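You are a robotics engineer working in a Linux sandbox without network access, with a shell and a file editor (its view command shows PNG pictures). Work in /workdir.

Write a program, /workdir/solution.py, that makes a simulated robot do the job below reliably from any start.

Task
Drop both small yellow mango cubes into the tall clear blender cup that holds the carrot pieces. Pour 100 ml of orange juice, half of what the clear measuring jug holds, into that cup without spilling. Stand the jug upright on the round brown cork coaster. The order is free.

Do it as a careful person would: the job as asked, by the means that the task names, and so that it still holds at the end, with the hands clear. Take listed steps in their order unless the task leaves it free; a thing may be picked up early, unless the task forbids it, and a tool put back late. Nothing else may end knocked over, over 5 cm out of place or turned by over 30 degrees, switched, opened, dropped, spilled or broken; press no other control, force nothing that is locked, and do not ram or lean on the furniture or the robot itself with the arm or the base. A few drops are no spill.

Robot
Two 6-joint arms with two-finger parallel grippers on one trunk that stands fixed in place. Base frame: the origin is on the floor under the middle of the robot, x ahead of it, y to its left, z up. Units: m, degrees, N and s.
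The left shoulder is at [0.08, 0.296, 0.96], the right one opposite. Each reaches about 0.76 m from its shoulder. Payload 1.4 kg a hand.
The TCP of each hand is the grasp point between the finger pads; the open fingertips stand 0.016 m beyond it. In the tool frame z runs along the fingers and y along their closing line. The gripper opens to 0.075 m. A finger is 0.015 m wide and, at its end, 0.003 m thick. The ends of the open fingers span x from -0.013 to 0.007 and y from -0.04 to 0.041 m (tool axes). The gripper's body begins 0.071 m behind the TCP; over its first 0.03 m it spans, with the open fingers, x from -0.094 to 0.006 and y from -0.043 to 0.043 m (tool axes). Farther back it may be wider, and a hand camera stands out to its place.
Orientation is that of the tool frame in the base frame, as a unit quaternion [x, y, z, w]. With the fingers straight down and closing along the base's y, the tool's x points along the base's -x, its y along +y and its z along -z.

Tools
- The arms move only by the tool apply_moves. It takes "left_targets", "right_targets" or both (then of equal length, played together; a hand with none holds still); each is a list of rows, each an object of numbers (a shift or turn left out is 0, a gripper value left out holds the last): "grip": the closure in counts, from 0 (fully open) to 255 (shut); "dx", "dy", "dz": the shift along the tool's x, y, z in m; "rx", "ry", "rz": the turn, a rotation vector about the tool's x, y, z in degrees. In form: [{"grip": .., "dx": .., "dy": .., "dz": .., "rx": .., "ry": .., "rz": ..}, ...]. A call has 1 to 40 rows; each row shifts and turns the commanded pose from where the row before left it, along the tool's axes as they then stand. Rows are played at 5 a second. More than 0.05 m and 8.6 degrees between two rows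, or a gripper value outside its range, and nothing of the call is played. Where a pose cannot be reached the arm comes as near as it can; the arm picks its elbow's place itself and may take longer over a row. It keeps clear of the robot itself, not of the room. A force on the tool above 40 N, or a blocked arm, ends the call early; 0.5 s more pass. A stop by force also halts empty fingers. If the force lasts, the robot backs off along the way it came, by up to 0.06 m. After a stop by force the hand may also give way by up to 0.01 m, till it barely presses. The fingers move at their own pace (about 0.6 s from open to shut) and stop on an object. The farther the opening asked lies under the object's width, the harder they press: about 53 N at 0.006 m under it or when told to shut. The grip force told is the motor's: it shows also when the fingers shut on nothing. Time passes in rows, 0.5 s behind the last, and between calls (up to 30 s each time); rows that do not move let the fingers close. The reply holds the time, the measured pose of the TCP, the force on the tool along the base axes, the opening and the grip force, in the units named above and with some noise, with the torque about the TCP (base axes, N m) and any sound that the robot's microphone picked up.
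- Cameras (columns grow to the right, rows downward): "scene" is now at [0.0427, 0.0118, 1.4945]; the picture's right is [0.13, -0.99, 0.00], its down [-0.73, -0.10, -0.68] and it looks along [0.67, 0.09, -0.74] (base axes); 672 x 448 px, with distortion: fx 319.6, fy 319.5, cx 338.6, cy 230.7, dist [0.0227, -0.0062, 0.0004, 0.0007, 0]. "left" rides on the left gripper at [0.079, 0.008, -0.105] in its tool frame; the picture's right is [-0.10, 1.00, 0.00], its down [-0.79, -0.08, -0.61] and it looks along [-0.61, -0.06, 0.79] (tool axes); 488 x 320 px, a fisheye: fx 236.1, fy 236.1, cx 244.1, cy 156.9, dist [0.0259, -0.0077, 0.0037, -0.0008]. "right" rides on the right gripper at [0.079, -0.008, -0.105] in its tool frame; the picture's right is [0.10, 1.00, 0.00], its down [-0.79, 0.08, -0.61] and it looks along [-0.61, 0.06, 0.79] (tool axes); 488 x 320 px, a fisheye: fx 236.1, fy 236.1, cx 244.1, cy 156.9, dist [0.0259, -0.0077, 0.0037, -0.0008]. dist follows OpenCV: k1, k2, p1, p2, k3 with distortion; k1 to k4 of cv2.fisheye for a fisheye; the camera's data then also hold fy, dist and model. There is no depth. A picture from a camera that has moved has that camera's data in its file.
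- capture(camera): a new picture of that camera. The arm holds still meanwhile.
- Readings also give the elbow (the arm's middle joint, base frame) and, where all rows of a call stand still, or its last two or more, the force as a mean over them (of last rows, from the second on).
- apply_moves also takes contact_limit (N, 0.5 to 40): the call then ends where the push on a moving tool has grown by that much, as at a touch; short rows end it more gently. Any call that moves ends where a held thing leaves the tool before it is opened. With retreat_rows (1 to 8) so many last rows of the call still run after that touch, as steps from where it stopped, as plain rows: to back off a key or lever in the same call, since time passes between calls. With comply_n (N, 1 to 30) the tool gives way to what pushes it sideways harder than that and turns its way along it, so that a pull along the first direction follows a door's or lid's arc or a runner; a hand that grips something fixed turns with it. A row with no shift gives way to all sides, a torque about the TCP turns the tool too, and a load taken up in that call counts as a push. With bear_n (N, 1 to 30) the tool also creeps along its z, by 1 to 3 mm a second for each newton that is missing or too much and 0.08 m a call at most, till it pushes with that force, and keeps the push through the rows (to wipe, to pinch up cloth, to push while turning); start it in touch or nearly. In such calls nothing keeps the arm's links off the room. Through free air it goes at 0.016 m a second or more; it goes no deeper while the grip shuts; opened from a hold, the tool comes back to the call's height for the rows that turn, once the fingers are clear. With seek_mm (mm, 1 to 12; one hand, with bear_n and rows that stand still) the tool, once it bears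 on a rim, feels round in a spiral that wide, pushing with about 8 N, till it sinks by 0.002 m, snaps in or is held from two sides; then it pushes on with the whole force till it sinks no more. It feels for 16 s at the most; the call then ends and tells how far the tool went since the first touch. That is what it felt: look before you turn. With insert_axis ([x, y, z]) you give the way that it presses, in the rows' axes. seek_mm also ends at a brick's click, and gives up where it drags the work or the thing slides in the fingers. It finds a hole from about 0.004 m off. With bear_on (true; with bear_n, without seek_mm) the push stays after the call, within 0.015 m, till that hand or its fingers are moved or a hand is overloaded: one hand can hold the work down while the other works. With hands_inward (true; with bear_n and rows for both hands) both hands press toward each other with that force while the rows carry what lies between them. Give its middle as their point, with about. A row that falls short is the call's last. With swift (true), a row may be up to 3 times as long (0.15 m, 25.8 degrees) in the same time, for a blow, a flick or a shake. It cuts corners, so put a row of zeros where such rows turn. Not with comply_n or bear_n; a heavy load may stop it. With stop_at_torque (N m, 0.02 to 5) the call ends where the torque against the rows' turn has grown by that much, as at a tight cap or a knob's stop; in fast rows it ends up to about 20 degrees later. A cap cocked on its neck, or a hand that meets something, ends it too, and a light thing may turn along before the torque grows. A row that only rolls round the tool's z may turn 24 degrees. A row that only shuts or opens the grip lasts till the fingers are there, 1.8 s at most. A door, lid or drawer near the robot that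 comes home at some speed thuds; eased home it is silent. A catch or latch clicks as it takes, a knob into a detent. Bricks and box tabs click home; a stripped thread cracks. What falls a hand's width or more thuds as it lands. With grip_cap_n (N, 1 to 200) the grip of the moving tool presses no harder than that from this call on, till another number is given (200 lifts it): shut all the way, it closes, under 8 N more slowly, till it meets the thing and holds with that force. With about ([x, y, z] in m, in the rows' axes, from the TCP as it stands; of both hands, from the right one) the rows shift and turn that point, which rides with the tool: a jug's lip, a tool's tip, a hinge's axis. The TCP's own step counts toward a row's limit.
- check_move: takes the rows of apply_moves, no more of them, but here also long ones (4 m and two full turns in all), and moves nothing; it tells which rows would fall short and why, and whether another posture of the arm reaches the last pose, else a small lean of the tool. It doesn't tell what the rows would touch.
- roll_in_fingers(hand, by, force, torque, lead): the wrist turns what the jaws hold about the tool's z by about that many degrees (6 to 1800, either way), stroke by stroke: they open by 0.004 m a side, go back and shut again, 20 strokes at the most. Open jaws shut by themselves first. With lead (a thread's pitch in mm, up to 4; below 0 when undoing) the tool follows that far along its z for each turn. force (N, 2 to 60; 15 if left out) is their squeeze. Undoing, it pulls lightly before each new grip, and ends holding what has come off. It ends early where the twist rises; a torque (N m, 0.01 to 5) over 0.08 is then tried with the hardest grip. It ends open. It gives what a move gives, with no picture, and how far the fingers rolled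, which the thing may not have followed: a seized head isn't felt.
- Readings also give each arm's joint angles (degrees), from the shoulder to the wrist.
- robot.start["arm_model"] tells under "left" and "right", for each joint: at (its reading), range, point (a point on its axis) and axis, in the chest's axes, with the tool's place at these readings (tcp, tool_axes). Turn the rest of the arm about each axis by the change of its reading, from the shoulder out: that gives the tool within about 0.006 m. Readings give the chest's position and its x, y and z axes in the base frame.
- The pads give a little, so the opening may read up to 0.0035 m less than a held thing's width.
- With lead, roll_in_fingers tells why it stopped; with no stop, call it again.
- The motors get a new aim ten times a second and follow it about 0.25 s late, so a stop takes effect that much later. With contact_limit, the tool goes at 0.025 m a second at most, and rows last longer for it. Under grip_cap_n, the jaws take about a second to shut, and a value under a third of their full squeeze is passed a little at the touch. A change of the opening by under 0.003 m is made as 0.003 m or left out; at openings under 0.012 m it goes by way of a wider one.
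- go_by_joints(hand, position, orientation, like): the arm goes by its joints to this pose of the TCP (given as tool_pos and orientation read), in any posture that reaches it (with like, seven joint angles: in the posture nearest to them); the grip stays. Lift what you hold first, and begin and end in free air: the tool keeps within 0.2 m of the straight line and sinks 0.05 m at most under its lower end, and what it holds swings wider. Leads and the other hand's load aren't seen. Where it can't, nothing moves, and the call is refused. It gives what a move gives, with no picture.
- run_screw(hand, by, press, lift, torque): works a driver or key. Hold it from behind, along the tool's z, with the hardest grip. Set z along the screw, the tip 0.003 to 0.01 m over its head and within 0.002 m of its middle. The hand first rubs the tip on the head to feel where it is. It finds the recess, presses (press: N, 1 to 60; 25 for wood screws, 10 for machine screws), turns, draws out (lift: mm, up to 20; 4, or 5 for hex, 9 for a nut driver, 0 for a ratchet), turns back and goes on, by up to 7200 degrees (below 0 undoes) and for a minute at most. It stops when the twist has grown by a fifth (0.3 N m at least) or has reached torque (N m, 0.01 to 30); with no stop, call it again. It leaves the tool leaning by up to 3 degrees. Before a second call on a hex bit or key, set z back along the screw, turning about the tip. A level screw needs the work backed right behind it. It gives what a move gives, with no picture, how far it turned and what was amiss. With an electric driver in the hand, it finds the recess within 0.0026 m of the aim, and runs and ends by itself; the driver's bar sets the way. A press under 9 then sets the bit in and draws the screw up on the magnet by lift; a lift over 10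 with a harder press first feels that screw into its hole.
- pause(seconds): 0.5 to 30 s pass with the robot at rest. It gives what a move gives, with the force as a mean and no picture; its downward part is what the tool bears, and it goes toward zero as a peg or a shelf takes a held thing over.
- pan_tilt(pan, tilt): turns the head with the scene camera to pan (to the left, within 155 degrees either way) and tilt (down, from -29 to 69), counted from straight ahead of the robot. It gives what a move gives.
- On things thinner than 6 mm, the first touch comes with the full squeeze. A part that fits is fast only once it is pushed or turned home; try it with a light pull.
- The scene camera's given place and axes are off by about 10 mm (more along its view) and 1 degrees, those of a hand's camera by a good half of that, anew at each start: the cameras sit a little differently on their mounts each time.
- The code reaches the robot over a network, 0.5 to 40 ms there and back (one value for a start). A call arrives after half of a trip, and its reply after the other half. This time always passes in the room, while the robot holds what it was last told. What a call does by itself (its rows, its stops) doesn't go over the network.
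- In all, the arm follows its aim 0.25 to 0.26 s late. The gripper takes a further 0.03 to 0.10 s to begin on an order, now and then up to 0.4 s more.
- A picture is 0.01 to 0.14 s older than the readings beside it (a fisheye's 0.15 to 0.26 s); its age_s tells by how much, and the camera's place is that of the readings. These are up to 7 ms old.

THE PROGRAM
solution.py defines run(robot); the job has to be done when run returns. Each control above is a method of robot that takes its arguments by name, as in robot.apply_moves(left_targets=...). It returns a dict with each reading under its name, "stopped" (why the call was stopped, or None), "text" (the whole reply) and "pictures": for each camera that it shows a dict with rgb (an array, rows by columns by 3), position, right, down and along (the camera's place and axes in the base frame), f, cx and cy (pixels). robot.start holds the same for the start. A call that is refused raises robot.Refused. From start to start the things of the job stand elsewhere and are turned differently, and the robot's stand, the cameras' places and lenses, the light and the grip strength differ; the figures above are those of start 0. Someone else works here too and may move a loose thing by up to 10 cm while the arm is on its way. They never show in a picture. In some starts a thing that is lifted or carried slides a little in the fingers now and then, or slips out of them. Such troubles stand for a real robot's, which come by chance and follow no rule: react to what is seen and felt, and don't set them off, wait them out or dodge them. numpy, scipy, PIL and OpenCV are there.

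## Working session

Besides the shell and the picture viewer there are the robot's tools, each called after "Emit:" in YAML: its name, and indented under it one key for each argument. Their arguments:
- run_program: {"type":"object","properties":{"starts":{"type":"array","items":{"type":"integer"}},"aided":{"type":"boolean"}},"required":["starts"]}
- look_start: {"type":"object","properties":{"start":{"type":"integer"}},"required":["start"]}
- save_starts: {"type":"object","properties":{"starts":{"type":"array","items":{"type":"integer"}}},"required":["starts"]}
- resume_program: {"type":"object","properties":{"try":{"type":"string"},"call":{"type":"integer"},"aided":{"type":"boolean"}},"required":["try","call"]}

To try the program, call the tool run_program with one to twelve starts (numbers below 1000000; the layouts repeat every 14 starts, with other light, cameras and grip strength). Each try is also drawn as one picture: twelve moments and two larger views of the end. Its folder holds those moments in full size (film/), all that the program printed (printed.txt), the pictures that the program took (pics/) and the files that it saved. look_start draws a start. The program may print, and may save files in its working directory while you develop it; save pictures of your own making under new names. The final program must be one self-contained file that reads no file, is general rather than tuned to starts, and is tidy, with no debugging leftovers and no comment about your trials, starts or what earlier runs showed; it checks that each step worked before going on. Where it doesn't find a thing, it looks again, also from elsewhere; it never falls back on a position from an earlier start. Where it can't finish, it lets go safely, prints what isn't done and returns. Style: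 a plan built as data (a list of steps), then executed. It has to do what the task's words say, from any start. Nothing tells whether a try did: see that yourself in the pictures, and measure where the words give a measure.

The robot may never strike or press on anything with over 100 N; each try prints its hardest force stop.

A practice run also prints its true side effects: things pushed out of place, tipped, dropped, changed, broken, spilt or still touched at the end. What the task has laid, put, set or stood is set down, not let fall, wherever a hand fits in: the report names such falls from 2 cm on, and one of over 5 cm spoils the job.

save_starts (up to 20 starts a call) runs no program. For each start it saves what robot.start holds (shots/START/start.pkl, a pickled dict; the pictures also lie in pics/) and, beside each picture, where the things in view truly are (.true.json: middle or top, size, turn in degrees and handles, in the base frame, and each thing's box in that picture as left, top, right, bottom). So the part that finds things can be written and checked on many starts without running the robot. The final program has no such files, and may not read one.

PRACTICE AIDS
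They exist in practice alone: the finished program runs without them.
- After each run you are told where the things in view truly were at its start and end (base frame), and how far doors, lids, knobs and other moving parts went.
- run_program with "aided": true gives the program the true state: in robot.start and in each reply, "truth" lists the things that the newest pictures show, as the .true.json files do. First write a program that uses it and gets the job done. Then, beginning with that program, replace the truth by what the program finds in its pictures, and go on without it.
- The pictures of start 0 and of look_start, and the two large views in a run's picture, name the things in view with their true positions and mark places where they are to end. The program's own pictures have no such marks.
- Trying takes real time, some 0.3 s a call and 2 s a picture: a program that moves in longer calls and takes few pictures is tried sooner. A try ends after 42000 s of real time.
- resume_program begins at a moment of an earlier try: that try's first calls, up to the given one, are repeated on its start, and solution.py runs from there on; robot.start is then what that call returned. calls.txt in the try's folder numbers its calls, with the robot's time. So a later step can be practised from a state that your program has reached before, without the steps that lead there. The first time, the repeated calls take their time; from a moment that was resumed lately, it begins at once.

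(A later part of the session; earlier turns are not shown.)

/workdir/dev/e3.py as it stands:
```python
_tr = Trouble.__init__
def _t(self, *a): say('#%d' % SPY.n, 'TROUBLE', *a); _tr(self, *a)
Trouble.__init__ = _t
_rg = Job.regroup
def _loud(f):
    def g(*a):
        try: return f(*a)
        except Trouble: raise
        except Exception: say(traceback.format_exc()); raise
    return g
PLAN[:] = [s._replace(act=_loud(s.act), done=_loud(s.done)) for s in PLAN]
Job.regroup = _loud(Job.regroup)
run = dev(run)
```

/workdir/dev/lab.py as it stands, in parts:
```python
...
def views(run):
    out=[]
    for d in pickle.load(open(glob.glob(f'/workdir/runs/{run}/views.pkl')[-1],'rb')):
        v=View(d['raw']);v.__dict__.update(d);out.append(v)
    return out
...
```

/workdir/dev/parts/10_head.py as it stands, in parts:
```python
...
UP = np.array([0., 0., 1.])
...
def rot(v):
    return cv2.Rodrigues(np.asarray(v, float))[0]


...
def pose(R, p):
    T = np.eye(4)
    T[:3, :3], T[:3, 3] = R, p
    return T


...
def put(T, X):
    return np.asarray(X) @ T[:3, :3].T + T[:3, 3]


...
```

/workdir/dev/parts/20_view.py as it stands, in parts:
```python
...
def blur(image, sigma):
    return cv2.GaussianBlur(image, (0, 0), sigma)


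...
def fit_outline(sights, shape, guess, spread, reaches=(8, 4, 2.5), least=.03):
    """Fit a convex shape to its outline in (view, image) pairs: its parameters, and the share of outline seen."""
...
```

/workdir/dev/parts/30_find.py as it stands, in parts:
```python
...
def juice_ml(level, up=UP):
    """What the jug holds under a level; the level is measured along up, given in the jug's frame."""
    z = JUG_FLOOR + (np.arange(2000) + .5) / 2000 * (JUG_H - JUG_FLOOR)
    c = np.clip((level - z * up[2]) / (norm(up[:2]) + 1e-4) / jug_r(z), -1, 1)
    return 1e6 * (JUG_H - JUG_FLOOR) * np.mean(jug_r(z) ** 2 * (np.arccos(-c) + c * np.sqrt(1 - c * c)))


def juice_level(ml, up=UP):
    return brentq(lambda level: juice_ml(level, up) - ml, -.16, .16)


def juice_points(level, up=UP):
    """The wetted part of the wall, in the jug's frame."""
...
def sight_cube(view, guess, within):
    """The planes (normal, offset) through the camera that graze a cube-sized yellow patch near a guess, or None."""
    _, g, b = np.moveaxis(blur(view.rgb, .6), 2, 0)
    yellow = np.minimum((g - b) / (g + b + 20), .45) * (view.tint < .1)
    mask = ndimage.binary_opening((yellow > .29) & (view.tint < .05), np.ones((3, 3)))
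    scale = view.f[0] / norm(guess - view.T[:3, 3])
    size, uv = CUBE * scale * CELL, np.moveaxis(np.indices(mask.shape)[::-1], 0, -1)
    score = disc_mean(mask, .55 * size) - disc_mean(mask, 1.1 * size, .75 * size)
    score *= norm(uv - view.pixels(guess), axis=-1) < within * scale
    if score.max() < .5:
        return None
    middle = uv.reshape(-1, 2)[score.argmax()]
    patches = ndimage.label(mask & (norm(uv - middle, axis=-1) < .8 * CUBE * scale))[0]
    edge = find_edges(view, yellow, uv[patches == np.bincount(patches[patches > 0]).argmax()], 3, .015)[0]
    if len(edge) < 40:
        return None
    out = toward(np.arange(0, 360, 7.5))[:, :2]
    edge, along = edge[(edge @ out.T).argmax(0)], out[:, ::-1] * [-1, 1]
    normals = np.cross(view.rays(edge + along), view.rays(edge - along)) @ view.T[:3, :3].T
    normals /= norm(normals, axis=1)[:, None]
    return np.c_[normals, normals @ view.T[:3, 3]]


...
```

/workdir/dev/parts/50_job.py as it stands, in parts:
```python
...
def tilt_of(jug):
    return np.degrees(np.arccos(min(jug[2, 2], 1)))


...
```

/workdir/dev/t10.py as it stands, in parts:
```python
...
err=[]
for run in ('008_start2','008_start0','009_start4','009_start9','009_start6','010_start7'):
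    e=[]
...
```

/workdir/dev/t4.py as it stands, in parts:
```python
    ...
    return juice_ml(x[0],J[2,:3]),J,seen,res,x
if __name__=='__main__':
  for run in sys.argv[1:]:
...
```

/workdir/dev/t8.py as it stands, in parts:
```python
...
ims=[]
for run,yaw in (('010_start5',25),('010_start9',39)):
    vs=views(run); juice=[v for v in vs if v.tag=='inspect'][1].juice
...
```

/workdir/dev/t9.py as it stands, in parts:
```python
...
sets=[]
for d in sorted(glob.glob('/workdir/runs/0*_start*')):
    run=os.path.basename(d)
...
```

View /workdir/runs/011_start13/film.png

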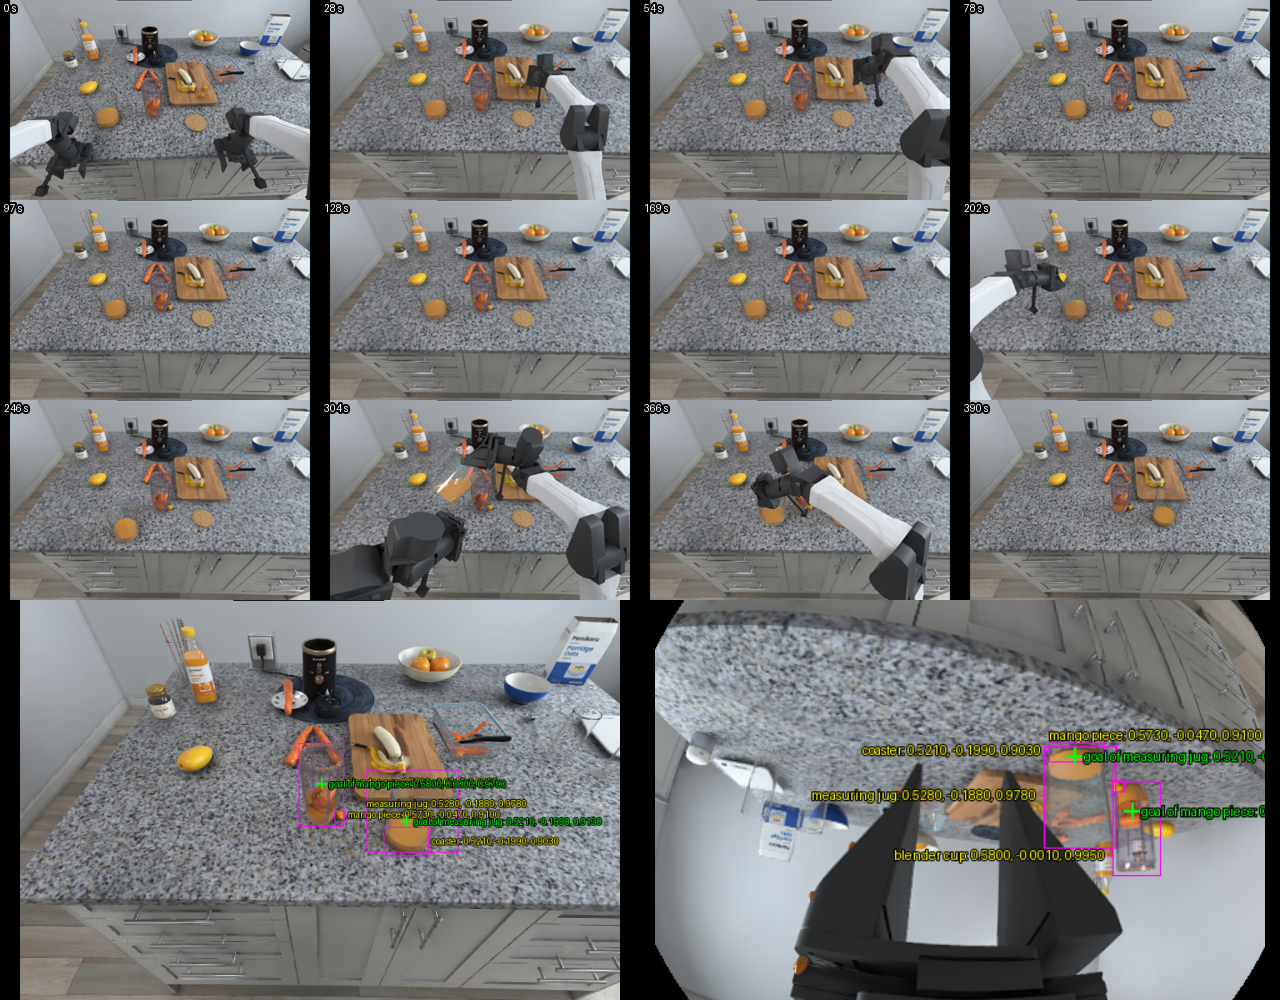

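```bash
cd /workdir/dev; nproc; cat > t11.py <<'E'
from lab import *
import os
from multiprocessing import Pool
cv2.setNumThreads(1)
TRUE={'009_start1':91,'009_start4':98,'009_start6':130,'009_start9':87,'010_start9':98,'010_start3':95,'010_start7':110,'010_start8':100}
runs=[os.path.basename(d) for d in sorted(glob.glob('/workdir/runs/0*_start*')) if '008'<=os.path.basename(d)<'012' and d[-10:]!='010_start5']
fe=find_edges
def measure(view,jug,ml,sp,rs,n,reaches,chan):
    middle = put(jug, .05 * UP)
    def moved(x):
        R = rot(x[4:]); return pose(R @ jug[:3, :3], middle + x[1:4] + R @ (jug[:3, 3] - middle))
    def shape(x):
        J=moved(x); return put(J, juice_points(x[0], J[2, :3]))
    r,g,b=np.moveaxis(blur(view.rgb,.6),2,0)
    im=[(r-b)/150,np.minimum(r-b,70)/150][chan]
    globals()['find_edges']=lambda *a: fe(*a,n=n)
    x, seen = fit_outline([(view, im)], shape, [juice_level(ml, jug[2, :3])] + [0] * 6, np.repeat([.02, sp, rs], [1, 3, 3]), reaches)
    return juice_ml(x[0], moved(x)[2, :3])
R=(14,7,3,2.5)
VAR=eval(sys.argv[1])
def job(run):
    vs=[v for v in views(run) if v.tag=='wedge']
    t=np.array([tilt_of(v.jug) for v in vs]);top=t.argmax()
    full=[v for v in vs[:3] if tilt_of(v.jug)<63.7 and v.call<=vs[2].call]; end=vs[top:][:8]
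    return [([measure(v,v.jug,205,*p) for v in full],[measure(v,v.jug,vs[-1].ml+8,*p) for v in end]) for p in VAR],[tilt_of(v.jug) for v in full],[tilt_of(v.jug) for v in end]
if __name__=='__main__':
    with Pool(4) as p: res=p.map(job,runs)
    for k,var in enumerate(VAR):
        sd=[np.sqrt(np.mean([np.var(r[0][k][i],ddof=1) for r in res if len(r[0][k][i])>1])) for i in (0,1)]
        F=np.array([np.mean(r[0][k][0]) for r in res]);E=np.array([np.mean(r[0][k][1]) for r in res])
        err=[200*(1-e/f)-TRUE[run] for run,f,e in zip(runs,F,E) if run in TRUE]; err2=[f-e-TRUE[run] for run,f,e in zip(runs,F,E) if run in TRUE]; err3=[200-e-TRUE[run] for run,f,e in zip(runs,F,E) if run in TRUE]
        print(var,'sd %.1f %.1f'%tuple(sd),'full %.0f±%.1f'%(F.mean(),F.std()),'ratio',np.array(err),'%.1f'%np.std(err),'diff %.1f'%np.std(err2),'abs %.1f'%np.std(err3))
    if len(sys.argv)>2:
        for run,r in zip(runs,res): print(run,TRUE.get(run),*['%.0f@%.0f'%x for x in zip(r[0][0][0],r[1])],'|',*['%.0f@%.0f'%x for x in zip(r[0][0][1],r[2])])
E
export OMP_NUM_THREADS=1 OPENBLAS_NUM_THREADS=1; time python3 t11.py "[(.005,.015,80,R,0),(.005,.015,240,R,0),(.002,.005,80,R,0),(.005,.004,80,R,0),(.0015,.015,80,R,0),(.015,.04,160,R,0),(.005,.015,80,R+(2,2),0),(.005,.015,80,R,1),(.005,.015,80,(14,7,5,5),0)]" v
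```

```text
2
(0.005, 0.015, 80, (14, 7, 3, 2.5), 0) sd 5.0 4.6 full 204±6.7 ratio [ 4.5  7.8  5.5 12.9  5.6  4.4  5.9 -4.5] 4.5 diff 5.9 abs 4.5
(0.005, 0.015, 240, (14, 7, 3, 2.5), 0) sd 5.0 4.6 full 204±6.7 ratio [ 4.5  7.8  5.5 12.9  5.6  4.4  5.9 -4.5] 4.5 diff 5.9 abs 4.5
(0.002, 0.005, 80, (14, 7, 3, 2.5), 0) sd 4.2 4.2 full 204±6.8 ratio [ 5.7  6.4  3.9 10.2  3.5  2.9  6.5 -5.2] 4.2 diff 5.2 abs 4.9
(0.005, 0.004, 80, (14, 7, 3, 2.5), 0) sd 3.6 6.1 full 203±6.9 ratio [ 8.2  7.5  3.4  8.6  3.8  7.8  5.4 -0.9] 3.0 diff 4.7 abs 3.1
(0.0015, 0.015, 80, (14, 7, 3, 2.5), 0) sd 5.8 4.5 full 204±6.5 ratio [ 4.7  6.3  5.  10.5  4.8  1.4  7.1 -4.2] 4.0 diff 4.5 abs 5.0
(0.015, 0.04, 160, (14, 7, 3, 2.5), 0) sd 9.3 7.0 full 208±10.2 ratio [ 1.1  9.6  5.6 15.5  6.4 12.5 -3.8  7. ] 5.7 diff 9.7 abs 3.8
(0.005, 0.015, 80, (14, 7, 3, 2.5, 2, 2), 0) sd 5.7 4.2 full 203±6.8 ratio [ 5.4  7.3  3.6 12.4  5.8  4.4  6.7 -4.6] 4.4 diff 5.9 abs 4.5
(0.005, 0.015, 80, (14, 7, 3, 2.5), 1) sd 5.5 5.6 full 214±11.0 ratio [ 0.9  8.8  4.2 10.2 -6.9  4.5  5.6 -4.8] 5.7 diff 7.1 abs 6.9
(0.005, 0.015, 80, (14, 7, 5, 5), 0) sd 5.2 4.5 full 204±7.0 ratio [ 5.8  8.7  5.3 13.6  5.6  3.6  4.4 -2.5] 4.2 diff 6.2 abs 3.5
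008_start0 None 197@57 | 103@74 98@66
008_start10 None 206@56 | 108@71 116@64 107@69 107@70 105@70 108@70 103@71 112@66
008_start2 None 200@55 | 101@73 103@66
009_start1 91 217@51 210@55 204@63 | 106@72 109@62 115@65
009_start4 98 200@53 193@57 | 85@73 95@63 98@66
009_start6 130 209@52 195@61 | 68@76 64@67 64@71
009_start9 87 224@52 209@56 207@63 | 106@72 108@63 106@66
010_start3 95 205@52 204@58 202@63 | 101@72 101@63 101@66
010_start7 110 204@54 199@57 | 95@74 78@65 86@68
010_start8 100 199@53 201@58 197@64 | 97@72 89@64 95@67
010_start9 98 209@53 199@57 200@64 | 109@74 101@63 109@66 102@69 114@69 109@70 104@70 117@71
011_start11 None 204@53 209@57 201@62 | 94@71 108@64 106@66
011_start12 None 198@54 194@58 193@64 | 93@72 93@66 91@67
011_start13 None 208@54 208@57 206@62 | 104@72 103@72 104@64 110@66
011_start17 None 204@54 203@57 201@63 | 94@73 111@65 109@66 104@69 103@69 103@69 104@70 103@70
011_start21 None 194@54 200@59 201@63 | 96@72 90@64 92@67
011_start5 None 227@51 220@56 222@62 | 113@73 121@62 127@65 125@67 124@67 122@68 122@68 123@68
real	1m14.481s
user	2m23.288s
sys	0m2.460s
```

```bash
cd /workdir/dev; wc -l parts/*.py hooks.py e3.py; cat parts/10_head.py parts/20_view.py
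```

```text
  163 parts/10_head.py
  214 parts/20_view.py
  261 parts/30_find.py
  214 parts/40_arm.py
  627 parts/50_job.py
   33 parts/60_plan.py
   68 hooks.py
   13 e3.py
 1593 total
"""Drop the mango cubes into the blender cup, pour in 100 ml of juice, stand the jug on the coaster.

The head camera's picture of the speckled counter serves as a map. Each hand picture is matched to
it, which tells where that hand truly is. All places below are in the frame of that map.
"""
import heapq
import itertools
import re
from collections import namedtuple
from contextlib import suppress

import cv2
import numpy as np
from numpy.linalg import inv, norm
from scipy import ndimage
from scipy.optimize import brentq, least_squares
from scipy.spatial.transform import Rotation

UP = np.array([0., 0., 1.])
TABLE = .9
BOARD = TABLE + .021
COASTER_R, COASTER_H = .05, .006
CUP_R, CUP_H = .044, .19
JUG_H, JUG_FLOOR = .145, .0037
LIP = np.array([-.068, 0, JUG_H])       # the jug's frame: origin under its middle, x toward the handle
CUBE = .022
POUR_ML = 100


class Trouble(Exception):
    """A step did not work out."""


# ---------------------------------------------------------------- geometry

def rot(v):
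    return cv2.Rodrigues(np.asarray(v, float))[0]


def spin(axis, degrees):
    return rot(np.asarray(axis, float) * np.radians(degrees))


def toward(degrees):
    a = np.radians(degrees)
    return np.stack([np.cos(a), np.sin(a), 0 * a], -1)


def bearing(v):
    return np.degrees(np.arctan2(v[1], v[0]))


def wrap(degrees):
    return (degrees + 180) % 360 - 180


def at(p, z):
    return np.array([p[0], p[1], z])


def pose(R, p):
    T = np.eye(4)
    T[:3, :3], T[:3, 3] = R, p
    return T


def aim(heading, pitch):
    """Tool axes with the fingers toward a heading, pitched below level, closing horizontally."""
    return spin(UP, heading) @ spin([0, 1, 0], pitch + 90)


def put(T, X):
    return np.asarray(X) @ T[:3, :3].T + T[:3, 3]


def shifted(T, d):
    return pose(T[:3, :3], T[:3, 3] + d)


def nudged(T, v):
    return pose(rot(v[3:]) @ T[:3, :3], T[:3, 3] + v[:3])


def gap(A, B):
    """The nudge that takes pose B to pose A."""
    return np.r_[A[:3, 3] - B[:3, 3], Rotation.from_matrix(A[:3, :3] @ B[:3, :3].T).as_rotvec()]


def line(A, B, step=.015, turn=5.):
    """Evenly spaced poses after A, up to B."""
    d = gap(B, A)
    n = int(max(norm(d[:3]) / step, np.degrees(norm(d[3:])) / turn)) + 1
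    part = np.arange(1, n + 1)[:, None] / n * d
    out = np.tile(A, (n, 1, 1))
    out[:, :3, :3] = Rotation.from_rotvec(part[:, 3:]).as_matrix() @ A[:3, :3]
    out[:, :3, 3] += part[:, :3]
    return out


def ring(r, z, n=48):
    return r * toward(np.arange(n) * 360 / n) + z * UP


def jug_r(z):
    """The jug's inner radius at a height over its foot."""
    return .0474 + .074 * z


class Kinematics:
    """One arm in closed form. Angles: swing, shoulder, elbow, wrist pitch, wrist yaw, roll."""

    def __init__(self, start, side):
        model, chest = start['arm_model'][side], np.array(start['chest position'])
        point, axis, now = np.array(model['point']) + chest, np.array(model['axis']), np.radians(model['at'])
        centre = point[5] + axis[5] * (axis[5] @ (point[6] - point[5]))
        self.base = at(point[0], point[1, 2])
        self.out = norm(point[1] - self.base)
        self.links = norm([point[3] - point[1], point[4] - point[3], centre - point[4]], axis=1)
        self.crook = np.arccos((point[4, 2] - point[3, 2]) / self.links[1]) - now[1] - now[3]
        self.wrist = np.array(model['tool_axes']) @ (centre - model['tcp'] - chest)
        limits = np.radians(model['range'])
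        limits[0] = np.sort(limits[0] * axis[0, 2])
        limits[5] -= np.pi / 2
        self.low, self.high = limits[[0, 1, 3, 4, 5, 6]].T

    def solve(self, T, offset=np.zeros(6)):
        """Joint angles for tool poses, and the degrees left to the nearest limit if they read less by an offset."""
        R, (upper, fore, link) = T[..., :3, :3], self.links
        W = T[..., :3, 3] + R @ self.wrist - self.base
        swing = np.arctan2(W[..., 1], W[..., 0])
        c, s = np.cos(swing)[..., None], np.sin(swing)[..., None]
        ahead, left = c * R[..., 0, :] + s * R[..., 1, :], c * R[..., 1, :] - s * R[..., 0, :]
        lean = np.arctan2(-R[..., 2, 2], ahead[..., 2]) + np.pi / 2
        r = np.hypot(W[..., 0], W[..., 1]) - self.out - link * np.sin(lean)
        z = W[..., 2] - link * np.cos(lean)
        bend = np.arccos(np.clip((r * r + z * z - upper ** 2 - fore ** 2) / (2 * upper * fore), -1, 1))
        shoulder = np.arctan2(r, z) - np.arctan2(fore * np.sin(bend), upper + fore * np.cos(bend))
        elbow = bend - self.crook
        q = np.stack([swing, shoulder, elbow, lean - shoulder - elbow, np.arcsin(np.clip(left[..., 2], -1, 1)),
                      np.arctan2(left[..., 0], left[..., 1])], -1)
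        room = np.degrees(np.minimum(q - offset - self.low, self.high - q + offset).min(-1))
        return q, np.minimum(room, np.degrees(bend - max(offset[2], 0)) - 12)

    def tool(self, q):
        Z, lean = rot(UP * q[0]), np.array([q[1], q[1] + q[2] + self.crook, q[1] + q[2] + q[3]])
        W = self.base + Z @ [self.out + self.links @ np.sin(lean), 0, self.links @ np.cos(lean)]
        R = Z @ rot([0, lean[2], 0]) @ rot([-q[4], 0, 0]) @ rot(UP * q[5])
        return pose(R, W - R @ self.wrist)

    def forearm(self, q):
        """Points from the elbow to the wrist."""
        a, b = q[..., 1, None], q[..., 1, None] + q[..., 2, None] + self.crook
        run = np.linspace(0, self.links[1], 4)
        r = self.out + self.links[0] * np.sin(a) + run * np.sin(b)
        z = self.links[0] * np.cos(a) + run * np.cos(b)
        return self.base + np.stack([r * np.cos(q[..., 0, None]), r * np.sin(q[..., 0, None]), z], -1)

    def jacobian(self, T):
        q = self.solve(T)[0]
        here = self.tool(q)
        return np.array([gap(self.tool(q + d), here) for d in 1e-4 * np.eye(6)]).T / 1e-4


# ---------------------------------------------------------------- pictures and the map

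CELL = .002
GRID = np.stack(np.broadcast_arrays(np.arange(.24, 1.1, CELL)[:, None], np.arange(-.8, .9, CELL), TABLE), -1)


def blur(image, sigma):
    return cv2.GaussianBlur(image, (0, 0), sigma)


def sample(image, uv):
    uv = np.asarray(uv, np.float32)
    out = cv2.remap(image, uv.reshape(-1, uv.shape[-2], 2), None, cv2.INTER_LINEAR)
    return out.reshape(uv.shape[:-1] + image.shape[2:])


def hit(T, rays, z=TABLE):
    d = rays @ T[:3, :3].T
    return T[:3, 3] + d * ((z - T[2, 3]) / np.minimum(d[:, 2], -1e-3))[:, None]


class View:
    """A picture with its lens, the camera pose that was told, and the pose T that was found."""

    def __init__(self, picture):
        self.rgb = np.asarray(picture['rgb'], np.float32)
        self.fisheye = picture.get('model') == 'fisheye'
        self.f = np.array([picture['f'], picture.get('fy', picture['f'])])
        self.c = np.array([picture['cx'], picture['cy']])
        self.dist = np.array(picture.get('dist', np.zeros(5)), float)
        axes = np.array([picture['right'], picture['down'], picture['along']]).T
        self.told = pose(Rotation.from_matrix(axes).as_matrix(), picture['position'])
        self.T = self.told.copy()
        self.ties = None
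        soft = blur(self.rgb, 1.5)
        grey = np.ptp(soft, axis=2) / (soft.max(2) + 20) < .27
        dark = ndimage.binary_opening((soft.max(2) < 72) & grey, np.ones((9, 9)))
        self.hidden = ndimage.maximum_filter(dark, 7).astype(np.float32)        # by the robot's hands
        self.stone = ndimage.minimum_filter(grey & ~dark, 5).astype(np.float32)
        cast = self.rgb[self.stone > 0].sum(0) + 1
        self.rgb = self.rgb * (cast.mean() / cast)
        r, g, b = np.moveaxis(blur(self.rgb, .6), 2, 0)
        light = (r + g + b) / 3 + 20
        self.warm = (r - b) / light                 # high on juice, cork, wood and fruit
        self.tint = ((r + b) / 2 - g) / light       # purple and red are above 0, green and yellow below

    def pixels(self, X, T=None):
        T, d = self.T if T is None else T, self.dist
        x, y, z = np.moveaxis((np.asarray(X) - T[:3, 3]) @ T[:3, :3], -1, 0)
        if self.fisheye:
            r = np.hypot(x, y) + 1e-9
            a = np.minimum(np.arctan2(r, z), 1.5)
            k = a * np.polyval([*d[::-1], 1], a * a) / r
            return np.stack([x * k, y * k], -1) * self.f + self.c
        z = np.maximum(z, .5 * np.hypot(x, y) + 1e-9)
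        x, y = x / z, y / z
        b = x * x + y * y
        k = np.polyval([d[4], d[1], d[0], 1], b) + 2 * (d[2] * y + d[3] * x)
        return np.stack([x * k + d[3] * b, y * k + d[2] * b], -1) * self.f + self.c

    def rays(self, uv):
        K = np.array([[self.f[0], 0, self.c[0]], [0, self.f[1], self.c[1]], [0, 0, 1]])
        flat = (cv2.fisheye if self.fisheye else cv2).undistortPoints(
            np.asarray(uv, float).reshape(-1, 1, 2), K, self.dist).reshape(-1, 2)
        d = np.c_[flat, np.ones(len(flat))]
        return d / norm(d, axis=1)[:, None]

    def plan(self, image, z=TABLE):
        """An image of this view as seen from above, for things at height z."""
        return sample(image, self.pixels(GRID + (z - TABLE) * UP))

    def grain(self):
        """The counter's speckles as seen from above, and where they show."""
        uv, d = self.pixels(GRID), GRID - self.T[:3, 3]
        sharp = (d * d).sum(-1) < -.009 * d[..., 2] * self.f[0]
        seen = ((sample(self.stone, uv) > .9) & sharp).astype(np.float32)
        g = sample(self.rgb.mean(2), uv) * seen
        g = (blur(g, 1.1) / (blur(seen, 1.1) + 1e-4) - blur(g, 4) / (blur(seen, 4) + 1e-4)) * seen
        return g / np.sqrt(blur(g * g, 8) + 4), seen


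def peak_offset(before, top, after):
    return .5 * (after - before) / np.maximum(2 * top - before - after, 1e-9)


def match_grain(ours, theirs, reach, least, half=12):
    """Pairs of counter points at which two plans show the same speckles."""
    size = 2 * half + 1
    cells = np.argwhere(cv2.blur(ours[1] * theirs[1], (size, size))[::6, ::6] > .8) * 6
    A, B, pairs = np.pad(ours[0], half), np.pad(theirs[0], reach + half), []
    for i, j in cells[::len(cells) // 500 + 1]:
        patch, area = A[i:i + size, j:j + size], B[i:i + size + 2 * reach, j:j + size + 2 * reach]
        score = cv2.matchTemplate(area, patch, cv2.TM_CCORR)
        _, top, _, (x, y) = cv2.minMaxLoc(score)
        if top > least * norm(patch) * norm(area[y:y + size, x:x + size]) and 0 < min(x, y) and max(x, y) < 2 * reach:
            move = [y + peak_offset(*score[y - 1:y + 2, x]) - reach, x + peak_offset(*score[y, x - 1:x + 2]) - reach, 0]
            pairs.append([GRID[i, j], GRID[i, j] + CELL * np.array(move)])
    return np.array(pairs).reshape(-1, 2, 3)


class Map:
    """The counter as one picture shows it."""

    def __init__(self, view):
        self.view, self.grain = view, view.grain()

    def locate(self, view):
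        """Correct a view's pose by its speckles; False, with the pose left as it was, if too few agree."""
        guess = view.T
        side = np.cross(UP, guess[:3, 2])
        for rise, nod in (0, 0), (0, .05), (0, -.05), (-.012, 0), (.012, 0), (0, .1), (0, -.1):
            view.T = nudged(guess, np.r_[rise * UP, nod * side / norm(side)])
            if all(self._refine(view, guess, reach) for reach in (20, 8, 3, 2)):
                return True
        view.T, view.ties = guess, None
        return False

    def _refine(self, view, guess, reach):
        pairs = match_grain(view.grain(), self.grain, reach, .45 if reach > 3 else .55)
        if len(pairs) >= 12 and reach > 3:
            pairs = pairs[cv2.findHomography(pairs[:, 0, :2], pairs[:, 1, :2], cv2.RANSAC, .003)[1].ravel() > 0]
        if len(pairs) < 12:
            return False
        rays, spread = view.rays(view.pixels(pairs[:, 0])), np.repeat([.0075, .035], 3)

        def misfit(x):
            d = put(inv(nudged(guess, x)), pairs[:, 1])
            far = norm(d, axis=1)[:, None]
            return np.r_[((d - rays * far) / (.0004 + .001 * far)).ravel(), x / spread]

        fit = least_squares(misfit, gap(view.T, guess), loss='cauchy', f_scale=2, x_scale=spread)
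        good = norm(fit.fun[:-6].reshape(-1, 3), axis=1) < 2.5
        view.T = nudged(guess, fit.x)
        view.ties = rays[good], self.view.rays(self.view.pixels(pairs[:, 1]))[good]
        return reach > 3 or good.sum() > max(40, .6 * len(good))

    def level(self, views):
        """Correct the map's own camera pose, so that all views agree on one flat counter."""
        views = [v for v in views if v.ties]
        noise = [.001 + .0004 / norm(hit(self.view.T, v.ties[1]) - v.T[:3, 3], axis=1)[:, None] for v in views]

        def misfit(x):
            eye, out = nudged(self.view.told, x[:6]), [x[:6] / np.repeat([.008, .012], 3)]
            for v, y, sigma in zip(views, x[6:].reshape(-1, 6), noise):
                d = put(inv(nudged(v.told, y)), hit(eye, v.ties[1]))
                out += [((d / norm(d, axis=1)[:, None] - v.ties[0]) / sigma).ravel(), y / np.repeat([.008, .05], 3)]
            return np.concatenate(out)

        fit = least_squares(misfit, np.concatenate([gap(v.T, v.told) for v in [self.view] + views]))
        for v, y in zip([self.view] + views, fit.x.reshape(-1, 6)):
            v.T = nudged(v.told, y)
        self.grain = self.view.grain()


def find_mount(views, told, opening):
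    """A hand camera's pose in the tool frame, from the outline of the open fingers."""
    points, outward = [], []
    for side in 1, -1:
        y = side * opening / 2
        points += [np.linspace([.0065, y + side * .0075, -.005], [.0065, y + side * .0225, -.047], 20),
                   np.linspace([-.001, y, .0095], [-.028, y, -.0185], 20)]
        outward += [[0, side, 0]] * 20 + [[0, -side, 0]] * 20
    points, outward, shift = np.concatenate(points), np.array(outward), np.zeros(3)
    light = np.mean([np.log(np.clip(v.rgb.max(2), 30, 130)) for v in views], 0)
    for step, n in (.002, 9), (.001, 3), (.0003, 4):
        grid = np.mgrid[-n:n + 1, -n:n + 1, -n:n + 1].reshape(3, -1).T * [step, step, 2 * step]
        tries, image = shift + grid @ told[:3, :3].T, blur(light, max(.6, step * 1000))
        outside, inside = (sample(image, views[0].pixels(points + k * outward - tries[:, None], told))
                           for k in (max(step, .0006), -max(step, .0006)))
        shift = tries[(outside - inside).mean(1).argmax()]
    return shifted(told, shift)


def find_edges(view, image, uv, reach, least, n=80):
    """Where an image falls off near the outline of these pixels: the points and their outward normals."""
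    hull = cv2.convexHull(uv.astype(np.float32))[:, 0].astype(float)
    side = np.roll(hull, -1, 0) - hull
    run = np.r_[0, np.cumsum(norm(side, axis=1))]
    along = (np.arange(n) + .5) * run[-1] / n
    i = np.searchsorted(run, along) - 1
    tangent = side[i] / norm(side[i], axis=1)[:, None]
    point, normal = hull[i] + tangent * (along - run[i])[:, None], tangent[:, ::-1] * [1, -1]
    out = np.arange(-reach - 1, reach + 1.01, .5)
    profile = np.mean([sample(image, (point + k * tangent)[:, None] + normal[:, None] * out[:, None])
                       for k in (-1, 0, 1)], 0)
    fall = -2 * ndimage.gaussian_filter1d(profile, 2, axis=1, order=1, mode='nearest')
    k = fall[:, 2:-2].argmax(1) + 2
    before, top, after = (fall[np.arange(n), k + j] for j in (-1, 0, 1))
    edge = point + normal * (out[k] + .5 * peak_offset(before, top, after))[:, None]
    ok = (top > least) & (top >= before) & (top >= after)
    ok &= (edge > 3).all(1) & (edge < np.array(image.shape[::-1]) - 4).all(1)
    ok &= sample(view.hidden, edge) == 0
    return edge[ok], normal[ok]


def fit_outline(sights, shape, guess, spread, reaches=(8, 4, 2.5), least=.03):
    """Fit a convex shape to its outline in (view, image) pairs: its parameters, and the share of outline seen."""
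    guess, spread = np.array(guess, float), np.array(spread, float)

    def pixels_off(y):
        X = shape(y)
        return np.concatenate([(view.pixels(X) @ n.T).max(0) - (e * n).sum(1) for view, e, n in edges])

    def misfit(y):
        off = 5 * pixels_off(y) / reach
        return np.r_[np.sign(off) * np.sqrt(np.log1p(off ** 2)) * reach / 5, .7 * (y - guess) / spread]

    x = guess
    for reach in reaches:
        edges = [(view, *find_edges(view, image, view.pixels(shape(x)), reach, least)) for view, image in sights]
        x = least_squares(misfit, x, x_scale=spread).x
    return x, (np.abs(pixels_off(x)) < 1).sum() / 80 / len(sights)
```

```bash
cd /workdir/dev; cat parts/30_find.py
```

```text
# ---------------------------------------------------------------- finding things

CUP_SHAPE = [(.001, .026), (.025, .0327), (.06, .0388), (.165, .0408), (.1914, .04)]    # tinted part: height, radius
CUP_POINTS = np.concatenate([ring(r, z) for z, r in CUP_SHAPE])
SCALE = [(z, np.arange(-111, -100, 2.5)) for z in (.0525, .081, .1085)]        # the jug's red marks: height, azimuths
SCALE += [(z, np.r_[-111:-94:2.5, -91.5:end]) for z, end in ((.037, -77), (.067, -77), (.095, -77), (.1215, -68))]
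MARKS = np.concatenate([(jug_r(z) + .002) * toward(azimuths) + z * UP for z, azimuths in SCALE])
RIM = (jug_r(JUG_H) + .001) * toward(np.arange(-156, 157, 3.)) + JUG_H * UP
HELD = np.array([.001, .0015, .006, .09, .03, .03, .06])        # spreads for find_rim
STANDING = np.array([.004, .002, .001, .003, .003, .003, .04])
BLOCK = np.array([[side * x, y, z] for side in (1, -1)      # a mango piece: two sides slope up to a ridge along y
                  for x, y, z in ((9.8, 9.1, -8.7), (9.8, -9.1, -8.7), (3, 7, 6.3), (3, -7.3, 10))]) / 1000
ROUNDING = .0015                                            # how far its rounded edges stand out from those corners
IN_REACH = (GRID[..., 0] < .86) & (np.abs(GRID[..., 1]) < .7)


def summits(score, count, apart):
    """The highest separate peaks of a plan image, as counter points."""
    score, found = score * IN_REACH, []
    while len(found) < count and score.max() > 0:
        found.append(GRID.reshape(-1, 3)[score.argmax()])
        score = score * (norm(GRID - found[-1], axis=-1) > apart)
    return found


def disc_mean(image, outer, inner=0.):
    n = int(outer / CELL)
    r = np.hypot(*np.mgrid[-n:n + 1, -n:n + 1]) * CELL
    kernel = ((r <= outer) & (r >= inner)).astype(np.float32)
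    return cv2.filter2D(image.astype(np.float32), -1, kernel / kernel.sum())


def juice_ml(level, up=UP):
    """What the jug holds under a level; the level is measured along up, given in the jug's frame."""
    z = JUG_FLOOR + (np.arange(2000) + .5) / 2000 * (JUG_H - JUG_FLOOR)
    c = np.clip((level - z * up[2]) / (norm(up[:2]) + 1e-4) / jug_r(z), -1, 1)
    return 1e6 * (JUG_H - JUG_FLOOR) * np.mean(jug_r(z) ** 2 * (np.arccos(-c) + c * np.sqrt(1 - c * c)))


def juice_level(ml, up=UP):
    return brentq(lambda level: juice_ml(level, up) - ml, -.16, .16)


def juice_points(level, up=UP):
    """The wetted part of the wall, in the jug's frame."""
    foot, top = ring(jug_r(JUG_FLOOR), JUG_FLOOR, 120), ring(jug_r(JUG_H), JUG_H, 120)
    wet = (level - foot @ up) / ((top - foot) @ up)
    keep = wet >= min(0, np.sort(wet)[-9])
    foot, rise = foot[keep], ((top - foot) * np.clip(wet, 0, 1)[:, None])[keep]
    return np.concatenate([foot + k * rise for k in (0, .25, .5, .75, 1)])


def standing_juice(x, foot=TABLE):
    return np.r_[ring(jug_r(JUG_FLOOR), JUG_FLOOR), ring(jug_r(x[2]), x[2])] + at(x, foot)


def juicy(view):
    """Warmth, with the glare of a lamp on the juice counted in."""
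    glare = ndimage.binary_opening(view.rgb.min(2) > 215, np.ones((4, 4)))
    return np.maximum(view.warm, .65 * blur(glare.astype(np.float32), .8))


def fit_juice(views, guess, foot=TABLE, reaches=(8, 4, 2.5)):
    return fit_outline([(v, juicy(v)) for v in views], lambda x: standing_juice(x, foot), guess, [.04] * 3, reaches)


def fit_coaster(views, guess, reaches=(8, 4, 2.5)):
    disc = np.r_[ring(COASTER_R, TABLE + .001), ring(COASTER_R, TABLE + COASTER_H)]
    x, seen = fit_outline([(v, v.warm) for v in views], lambda y: disc * [y[2], y[2], 1] + at(y, 0), at(guess, 1),
                          [.04, .04, .007], reaches)
    return x[:2], seen


def find_discs(view):
    """The juice in the standing jug as (x, y, level), and the coaster's middle; None for what doesn't show."""
    tan = view.plan(((juicy(view) > .25) & (np.abs(view.tint + .02) < .07)).astype(np.float32), TABLE + .012)
    grey = np.log(view.rgb.mean(2) + 20)
    rough = np.abs(blur(grey, .6) - blur(grey, 1.8))
    juice = coaster = None
    for p in summits(disc_mean(tan, .054) - disc_mean(tan, .08, .064) - .25, 6, .07):
        inside, around = (view.pixels(np.r_[ring(r, .01), ring(r + .015, .01)] + p) for r in (.015, .085))
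        roughness = np.median(sample(rough, inside)) / (np.median(sample(rough, around)) + 1e-4)
        if np.percentile(sample(view.warm, inside), 60) - roughness > .37:
            x, seen = fit_juice([view], at(p, .025))
            if juice is None and seen > .55 and .006 < x[2] < .07:
                juice = x
        else:
            x, seen = fit_coaster([view], p)
            if coaster is None and seen > .5 and np.median(sample(view.tint, inside)) < 0:
                coaster = x
    return juice, coaster


def mark_contrast(view, points, up):
    """How well a red stroke, narrow along up, shows at these points: from -1 to 1."""
    tint = blur(view.tint, .5)
    on, over, under = (sample(tint, view.pixels(points + k * up)) for k in (0, .0055, -.0055))
    calm = np.exp(-((over - under) / .05) ** 2) * (1 - sample(view.hidden, view.pixels(points)))
    return np.tanh((on - (over + under) / 2) / .04) * calm


def find_handle(views, place, foot=TABLE):
    """The way the jug's handle points, read off its scale, and by how much that beats any other way."""
    yaws, sizes = np.arange(0, 360, 1.), np.arange(.96, 1.06, .015)
    points = np.array([MARKS @ spin(UP, yaw).T for yaw in yaws])
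    outward = points * [1, 1, 0] / norm(points[..., :2], axis=-1, keepdims=True)
    points, score = sizes[:, None, None, None] * points + at(place, foot), 0
    for view in views:
        ray = points - view.T[:3, 3]
        facing = np.abs((ray * outward).sum(-1)) / norm(ray[..., :2], axis=-1)
        score = score + (mark_contrast(view, points, UP) * np.minimum(1.5 * facing, 1)).mean(-1)
    score = ndimage.gaussian_filter1d(score, 1.5, mode='wrap').max(0)
    best = yaws[score.argmax()]
    return wrap(best), score.max() - score[np.abs(wrap(yaws - best)) > 45].max()


def find_rim(view, guess, grip, spread):
    """The jug's pose near a guess, from its rim and scale seen close up; and how well they show.

    The spread tells how far it may have shifted (out, along, up) and turned at the grip, and turned on its own axis.
    """
    light, up = np.log(view.rgb[..., 0] + 10), guess[:3, 2]
    out = grip - guess[:3, 3] - up * (up @ (grip - guess[:3, 3]))
    axes = np.array([out / norm(out), np.cross(up, out) / norm(out), up])
    dice = np.random.default_rng(0)

    def poses(x):
        x = x * spread
        lean = Rotation.from_rotvec(x[:, 3:6] @ axes).as_matrix()
        R = lean @ guess[:3, :3] @ Rotation.from_rotvec(x[:, 6:] * UP).as_matrix()
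        return R, grip + x[:, :3] @ axes + lean @ (guess[:3, 3] - grip)

    def rate(x, soft):
        R, origin = poses(x)
        rim, marks = (points @ R.transpose(0, 2, 1) + origin[:, None] for points in (RIM, MARKS))
        over, under = (view.pixels(rim + k * R[:, None, :, 2]) for k in (.0007 * soft, -.0007 * soft))
        step = sum(np.tanh((sample(image, over) - sample(image, under)) / size)
                   for image, size in ((blur(light, .7 * soft), .06), (blur(view.tint, .7 * soft), .008)))
        step = step * (1 - sample(view.hidden, over)) * (1 - sample(view.hidden, under))
        return step.mean(1) + mark_contrast(view, marks, R[:, None, :, 2]).mean(1)

    crowd = np.r_[dice.normal(size=(1500, 7)), .25 * dice.normal(size=(300, 7))]
    for soft in np.maximum(np.geomspace(5, .7, 32), 1.2):
        best = crowd[np.argsort(.006 * (crowd ** 2).sum(1) - rate(crowd, soft))[:30]]
        a, b, c = best[dice.integers(30, size=(3, 220))]
        crowd = np.r_[best, a + .5 * (b - c) + .01 * dice.normal(size=a.shape)]
    (R,), (origin,) = poses(best[:1])
    return pose(R, origin), rate(best[:1], 1.2)[0]


def measure_juice(view, jug, ml):
    """From the outline of the juice in a held jug: the ml, how far the jug is off its place, and the share seen."""
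    middle = put(jug, .05 * UP)

    def moved(x):
        R = rot(x[4:])
        return pose(R @ jug[:3, :3], middle + x[1:4] + R @ (jug[:3, 3] - middle))

    def shape(x):
        return put(moved(x), juice_points(x[0], moved(x)[2, :3]))

    orange = blur(view.rgb[..., 0] - view.rgb[..., 2], .6) / 150
    x, seen = fit_outline([(view, orange)], shape, [juice_level(ml, jug[2, :3])] + [0] * 6,
                          np.repeat([.02, .005, .015], [1, 3, 3]), (14, 7, 3, 2.5))
    return juice_ml(x[0], moved(x)[2, :3]), x[1:4], seen


def fit_cup(views, guess, reaches=(8, 4, 2.5)):
    sights = [(v, np.clip(blur(v.tint, .7), 0, .06)) for v in views]
    x, seen = fit_outline(sights, lambda y: CUP_POINTS * [y[2], y[2], 1] + at(y, TABLE), at(guess, 1),
                          [.04] * 3, reaches, .004)
    return x[:2], seen


def find_cup(view):
    """The middle of the purple-tinted cup with carrot in its foot, or None."""
    purple = ((view.tint > .018) & (view.hidden == 0)).astype(np.float32)
    glass = purple * (view.warm < .2)
    carrot = ((view.tint > .05) & (view.warm > .4)).astype(np.float32)
    score = disc_mean(view.plan(carrot, TABLE + .04), .024) * disc_mean(view.plan(purple, TABLE + .01), .024)
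    score *= disc_mean(view.plan(glass, TABLE + .15), .04)
    score *= 1 - disc_mean(view.plan(purple, TABLE + .01), .06, .04)
    fits = [fit_cup([view], p) for p in summits(score - .05, 3, .08)]
    return next((x for x, seen in fits if seen > .4), None)


def yellow_blobs(view):
    """Patches of mango colour: the direction to each one's middle, and the angle that it spans."""
    r, g, b = np.moveaxis(view.rgb, 2, 0)
    yellow = ndimage.binary_opening((view.tint < -.07) & (view.warm > .5), np.ones((2, 2)))
    blobs = []
    for outline in cv2.findContours(yellow.astype(np.uint8), cv2.RETR_EXTERNAL, cv2.CHAIN_APPROX_SIMPLE)[0]:
        patch = cv2.fillConvexPoly(np.zeros(yellow.shape, np.uint8), cv2.convexHull(outline), 1) > 0
        own = patch & yellow
        if own.sum() >= max(12, .7 * patch.sum()) and np.median((g - b)[own] / np.maximum(r - b, 1)[own]) < .76:
            middle = np.argwhere(patch).mean(0)[::-1]
            ray, right, down = view.rays([middle, middle + [1, 0], middle + [0, 1]])
            blobs.append((view.T[:3, :3] @ ray, np.sqrt(patch.sum() * norm(np.cross(right - ray, down - ray)))))
    return blobs


def find_cubes(view):
    """The middles of cube-sized patches, taken to lie as high as the board; the likeliest first."""
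    eye, found = view.T[:3, 3], []
    for ray, angle in yellow_blobs(view):
        far = (BOARD + CUBE / 2 - eye[2]) / min(ray[2], -1e-3)
        if .6 < angle * far / CUBE < 1.6 and IN_REACH[cell(eye + far * ray)]:
            found.append((abs(angle * far - 1.1 * CUBE), eye + far * ray))
    return [p for _, p in sorted(found, key=lambda item: item[0])]


def sight_cube(view, guess, within):
    """The planes (normal, offset) through the camera that graze a cube-sized yellow patch near a guess, or None."""
    _, g, b = np.moveaxis(blur(view.rgb, .6), 2, 0)
    yellow = np.minimum((g - b) / (g + b + 20), .45) * (view.tint < .1)
    mask = ndimage.binary_opening((yellow > .29) & (view.tint < .05), np.ones((3, 3)))
    scale = view.f[0] / norm(guess - view.T[:3, 3])
    size, uv = CUBE * scale * CELL, np.moveaxis(np.indices(mask.shape)[::-1], 0, -1)
    score = disc_mean(mask, .55 * size) - disc_mean(mask, 1.1 * size, .75 * size)
    score *= norm(uv - view.pixels(guess), axis=-1) < within * scale
    if score.max() < .5:
        return None
    middle = uv.reshape(-1, 2)[score.argmax()]
    patches = ndimage.label(mask & (norm(uv - middle, axis=-1) < .8 * CUBE * scale))[0]
    edge = find_edges(view, yellow, uv[patches == np.bincount(patches[patches > 0]).argmax()], 3, .015)[0]
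    if len(edge) < 40:
        return None
    out = toward(np.arange(0, 360, 7.5))[:, :2]
    edge, along = edge[(edge @ out.T).argmax(0)], out[:, ::-1] * [-1, 1]
    normals = np.cross(view.rays(edge + along), view.rays(edge - along)) @ view.T[:3, :3].T
    normals /= norm(normals, axis=1)[:, None]
    return np.c_[normals, normals @ view.T[:3, 3]]


def fit_block(planes, eye, guess):
    """The pose of the piece that these planes graze and that lies on the ray from eye to guess; and the mean miss."""
    faces = [np.eye(3)] + [spin(axis, way * tilt) for axis, tilt in (([0, 1, 0], 112), ([1, 0, 0], 96)) for way in (1, -1)]
    stands = np.array([spin(UP, yaw) @ R for R in faces for yaw in range(0, 360, 5)])
    corners, ray = BLOCK @ stands.transpose(0, 2, 1), (guess - eye) / norm(guess - eye)
    across, low = np.eye(3) - np.outer(ray, ray), corners[..., 2].min(1) - ROUNDING
    rows = np.r_[np.c_[planes[:, :3], np.ones(len(planes))], np.c_[across, np.zeros(3)], [[0, 0, 0, 1], [0, 0, 1, 0]]]
    offsets = np.c_[planes[:, 3] - (corners @ planes[:, :3].T).max(1), np.tile([*across @ eye, ROUNDING], (len(low), 1))]
    weight, rest = np.r_[np.ones(len(planes)), 2.5, 2.5, 2.5, 3, .1], BOARD
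    for _ in range(3):
        wanted = np.c_[offsets, rest - low]
        fits = wanted * weight @ np.linalg.pinv(rows * weight[:, None]).T
        off = np.abs(wanted - fits @ rows.T)[:, :len(planes)]
        best = (np.minimum(off, .0015).mean(1) * np.where(stands[:, 2, 2] > .9, 1, 1.2)).argmin()
        foot = fits[best, 2] + low[best]
        rest = min((TABLE, BOARD), key=lambda z: abs(z - foot))
        weight[:len(planes)], weight[-1] = 1 / np.hypot(1, off[best] / .0015), 3 if abs(rest - foot) < .007 else .1
    middle = fits[best, :3]
    return pose(stands[best], middle), off[best].mean() + .1 * norm(across @ (middle - eye))


def cell(X):
    """The plan's indices of points."""
    ij = np.round((X[..., :2] - GRID[0, 0, :2]) / CELL).astype(int)
    return tuple(np.moveaxis(np.clip(ij, 0, np.array(GRID.shape[:2]) - 1), -1, 0))
```

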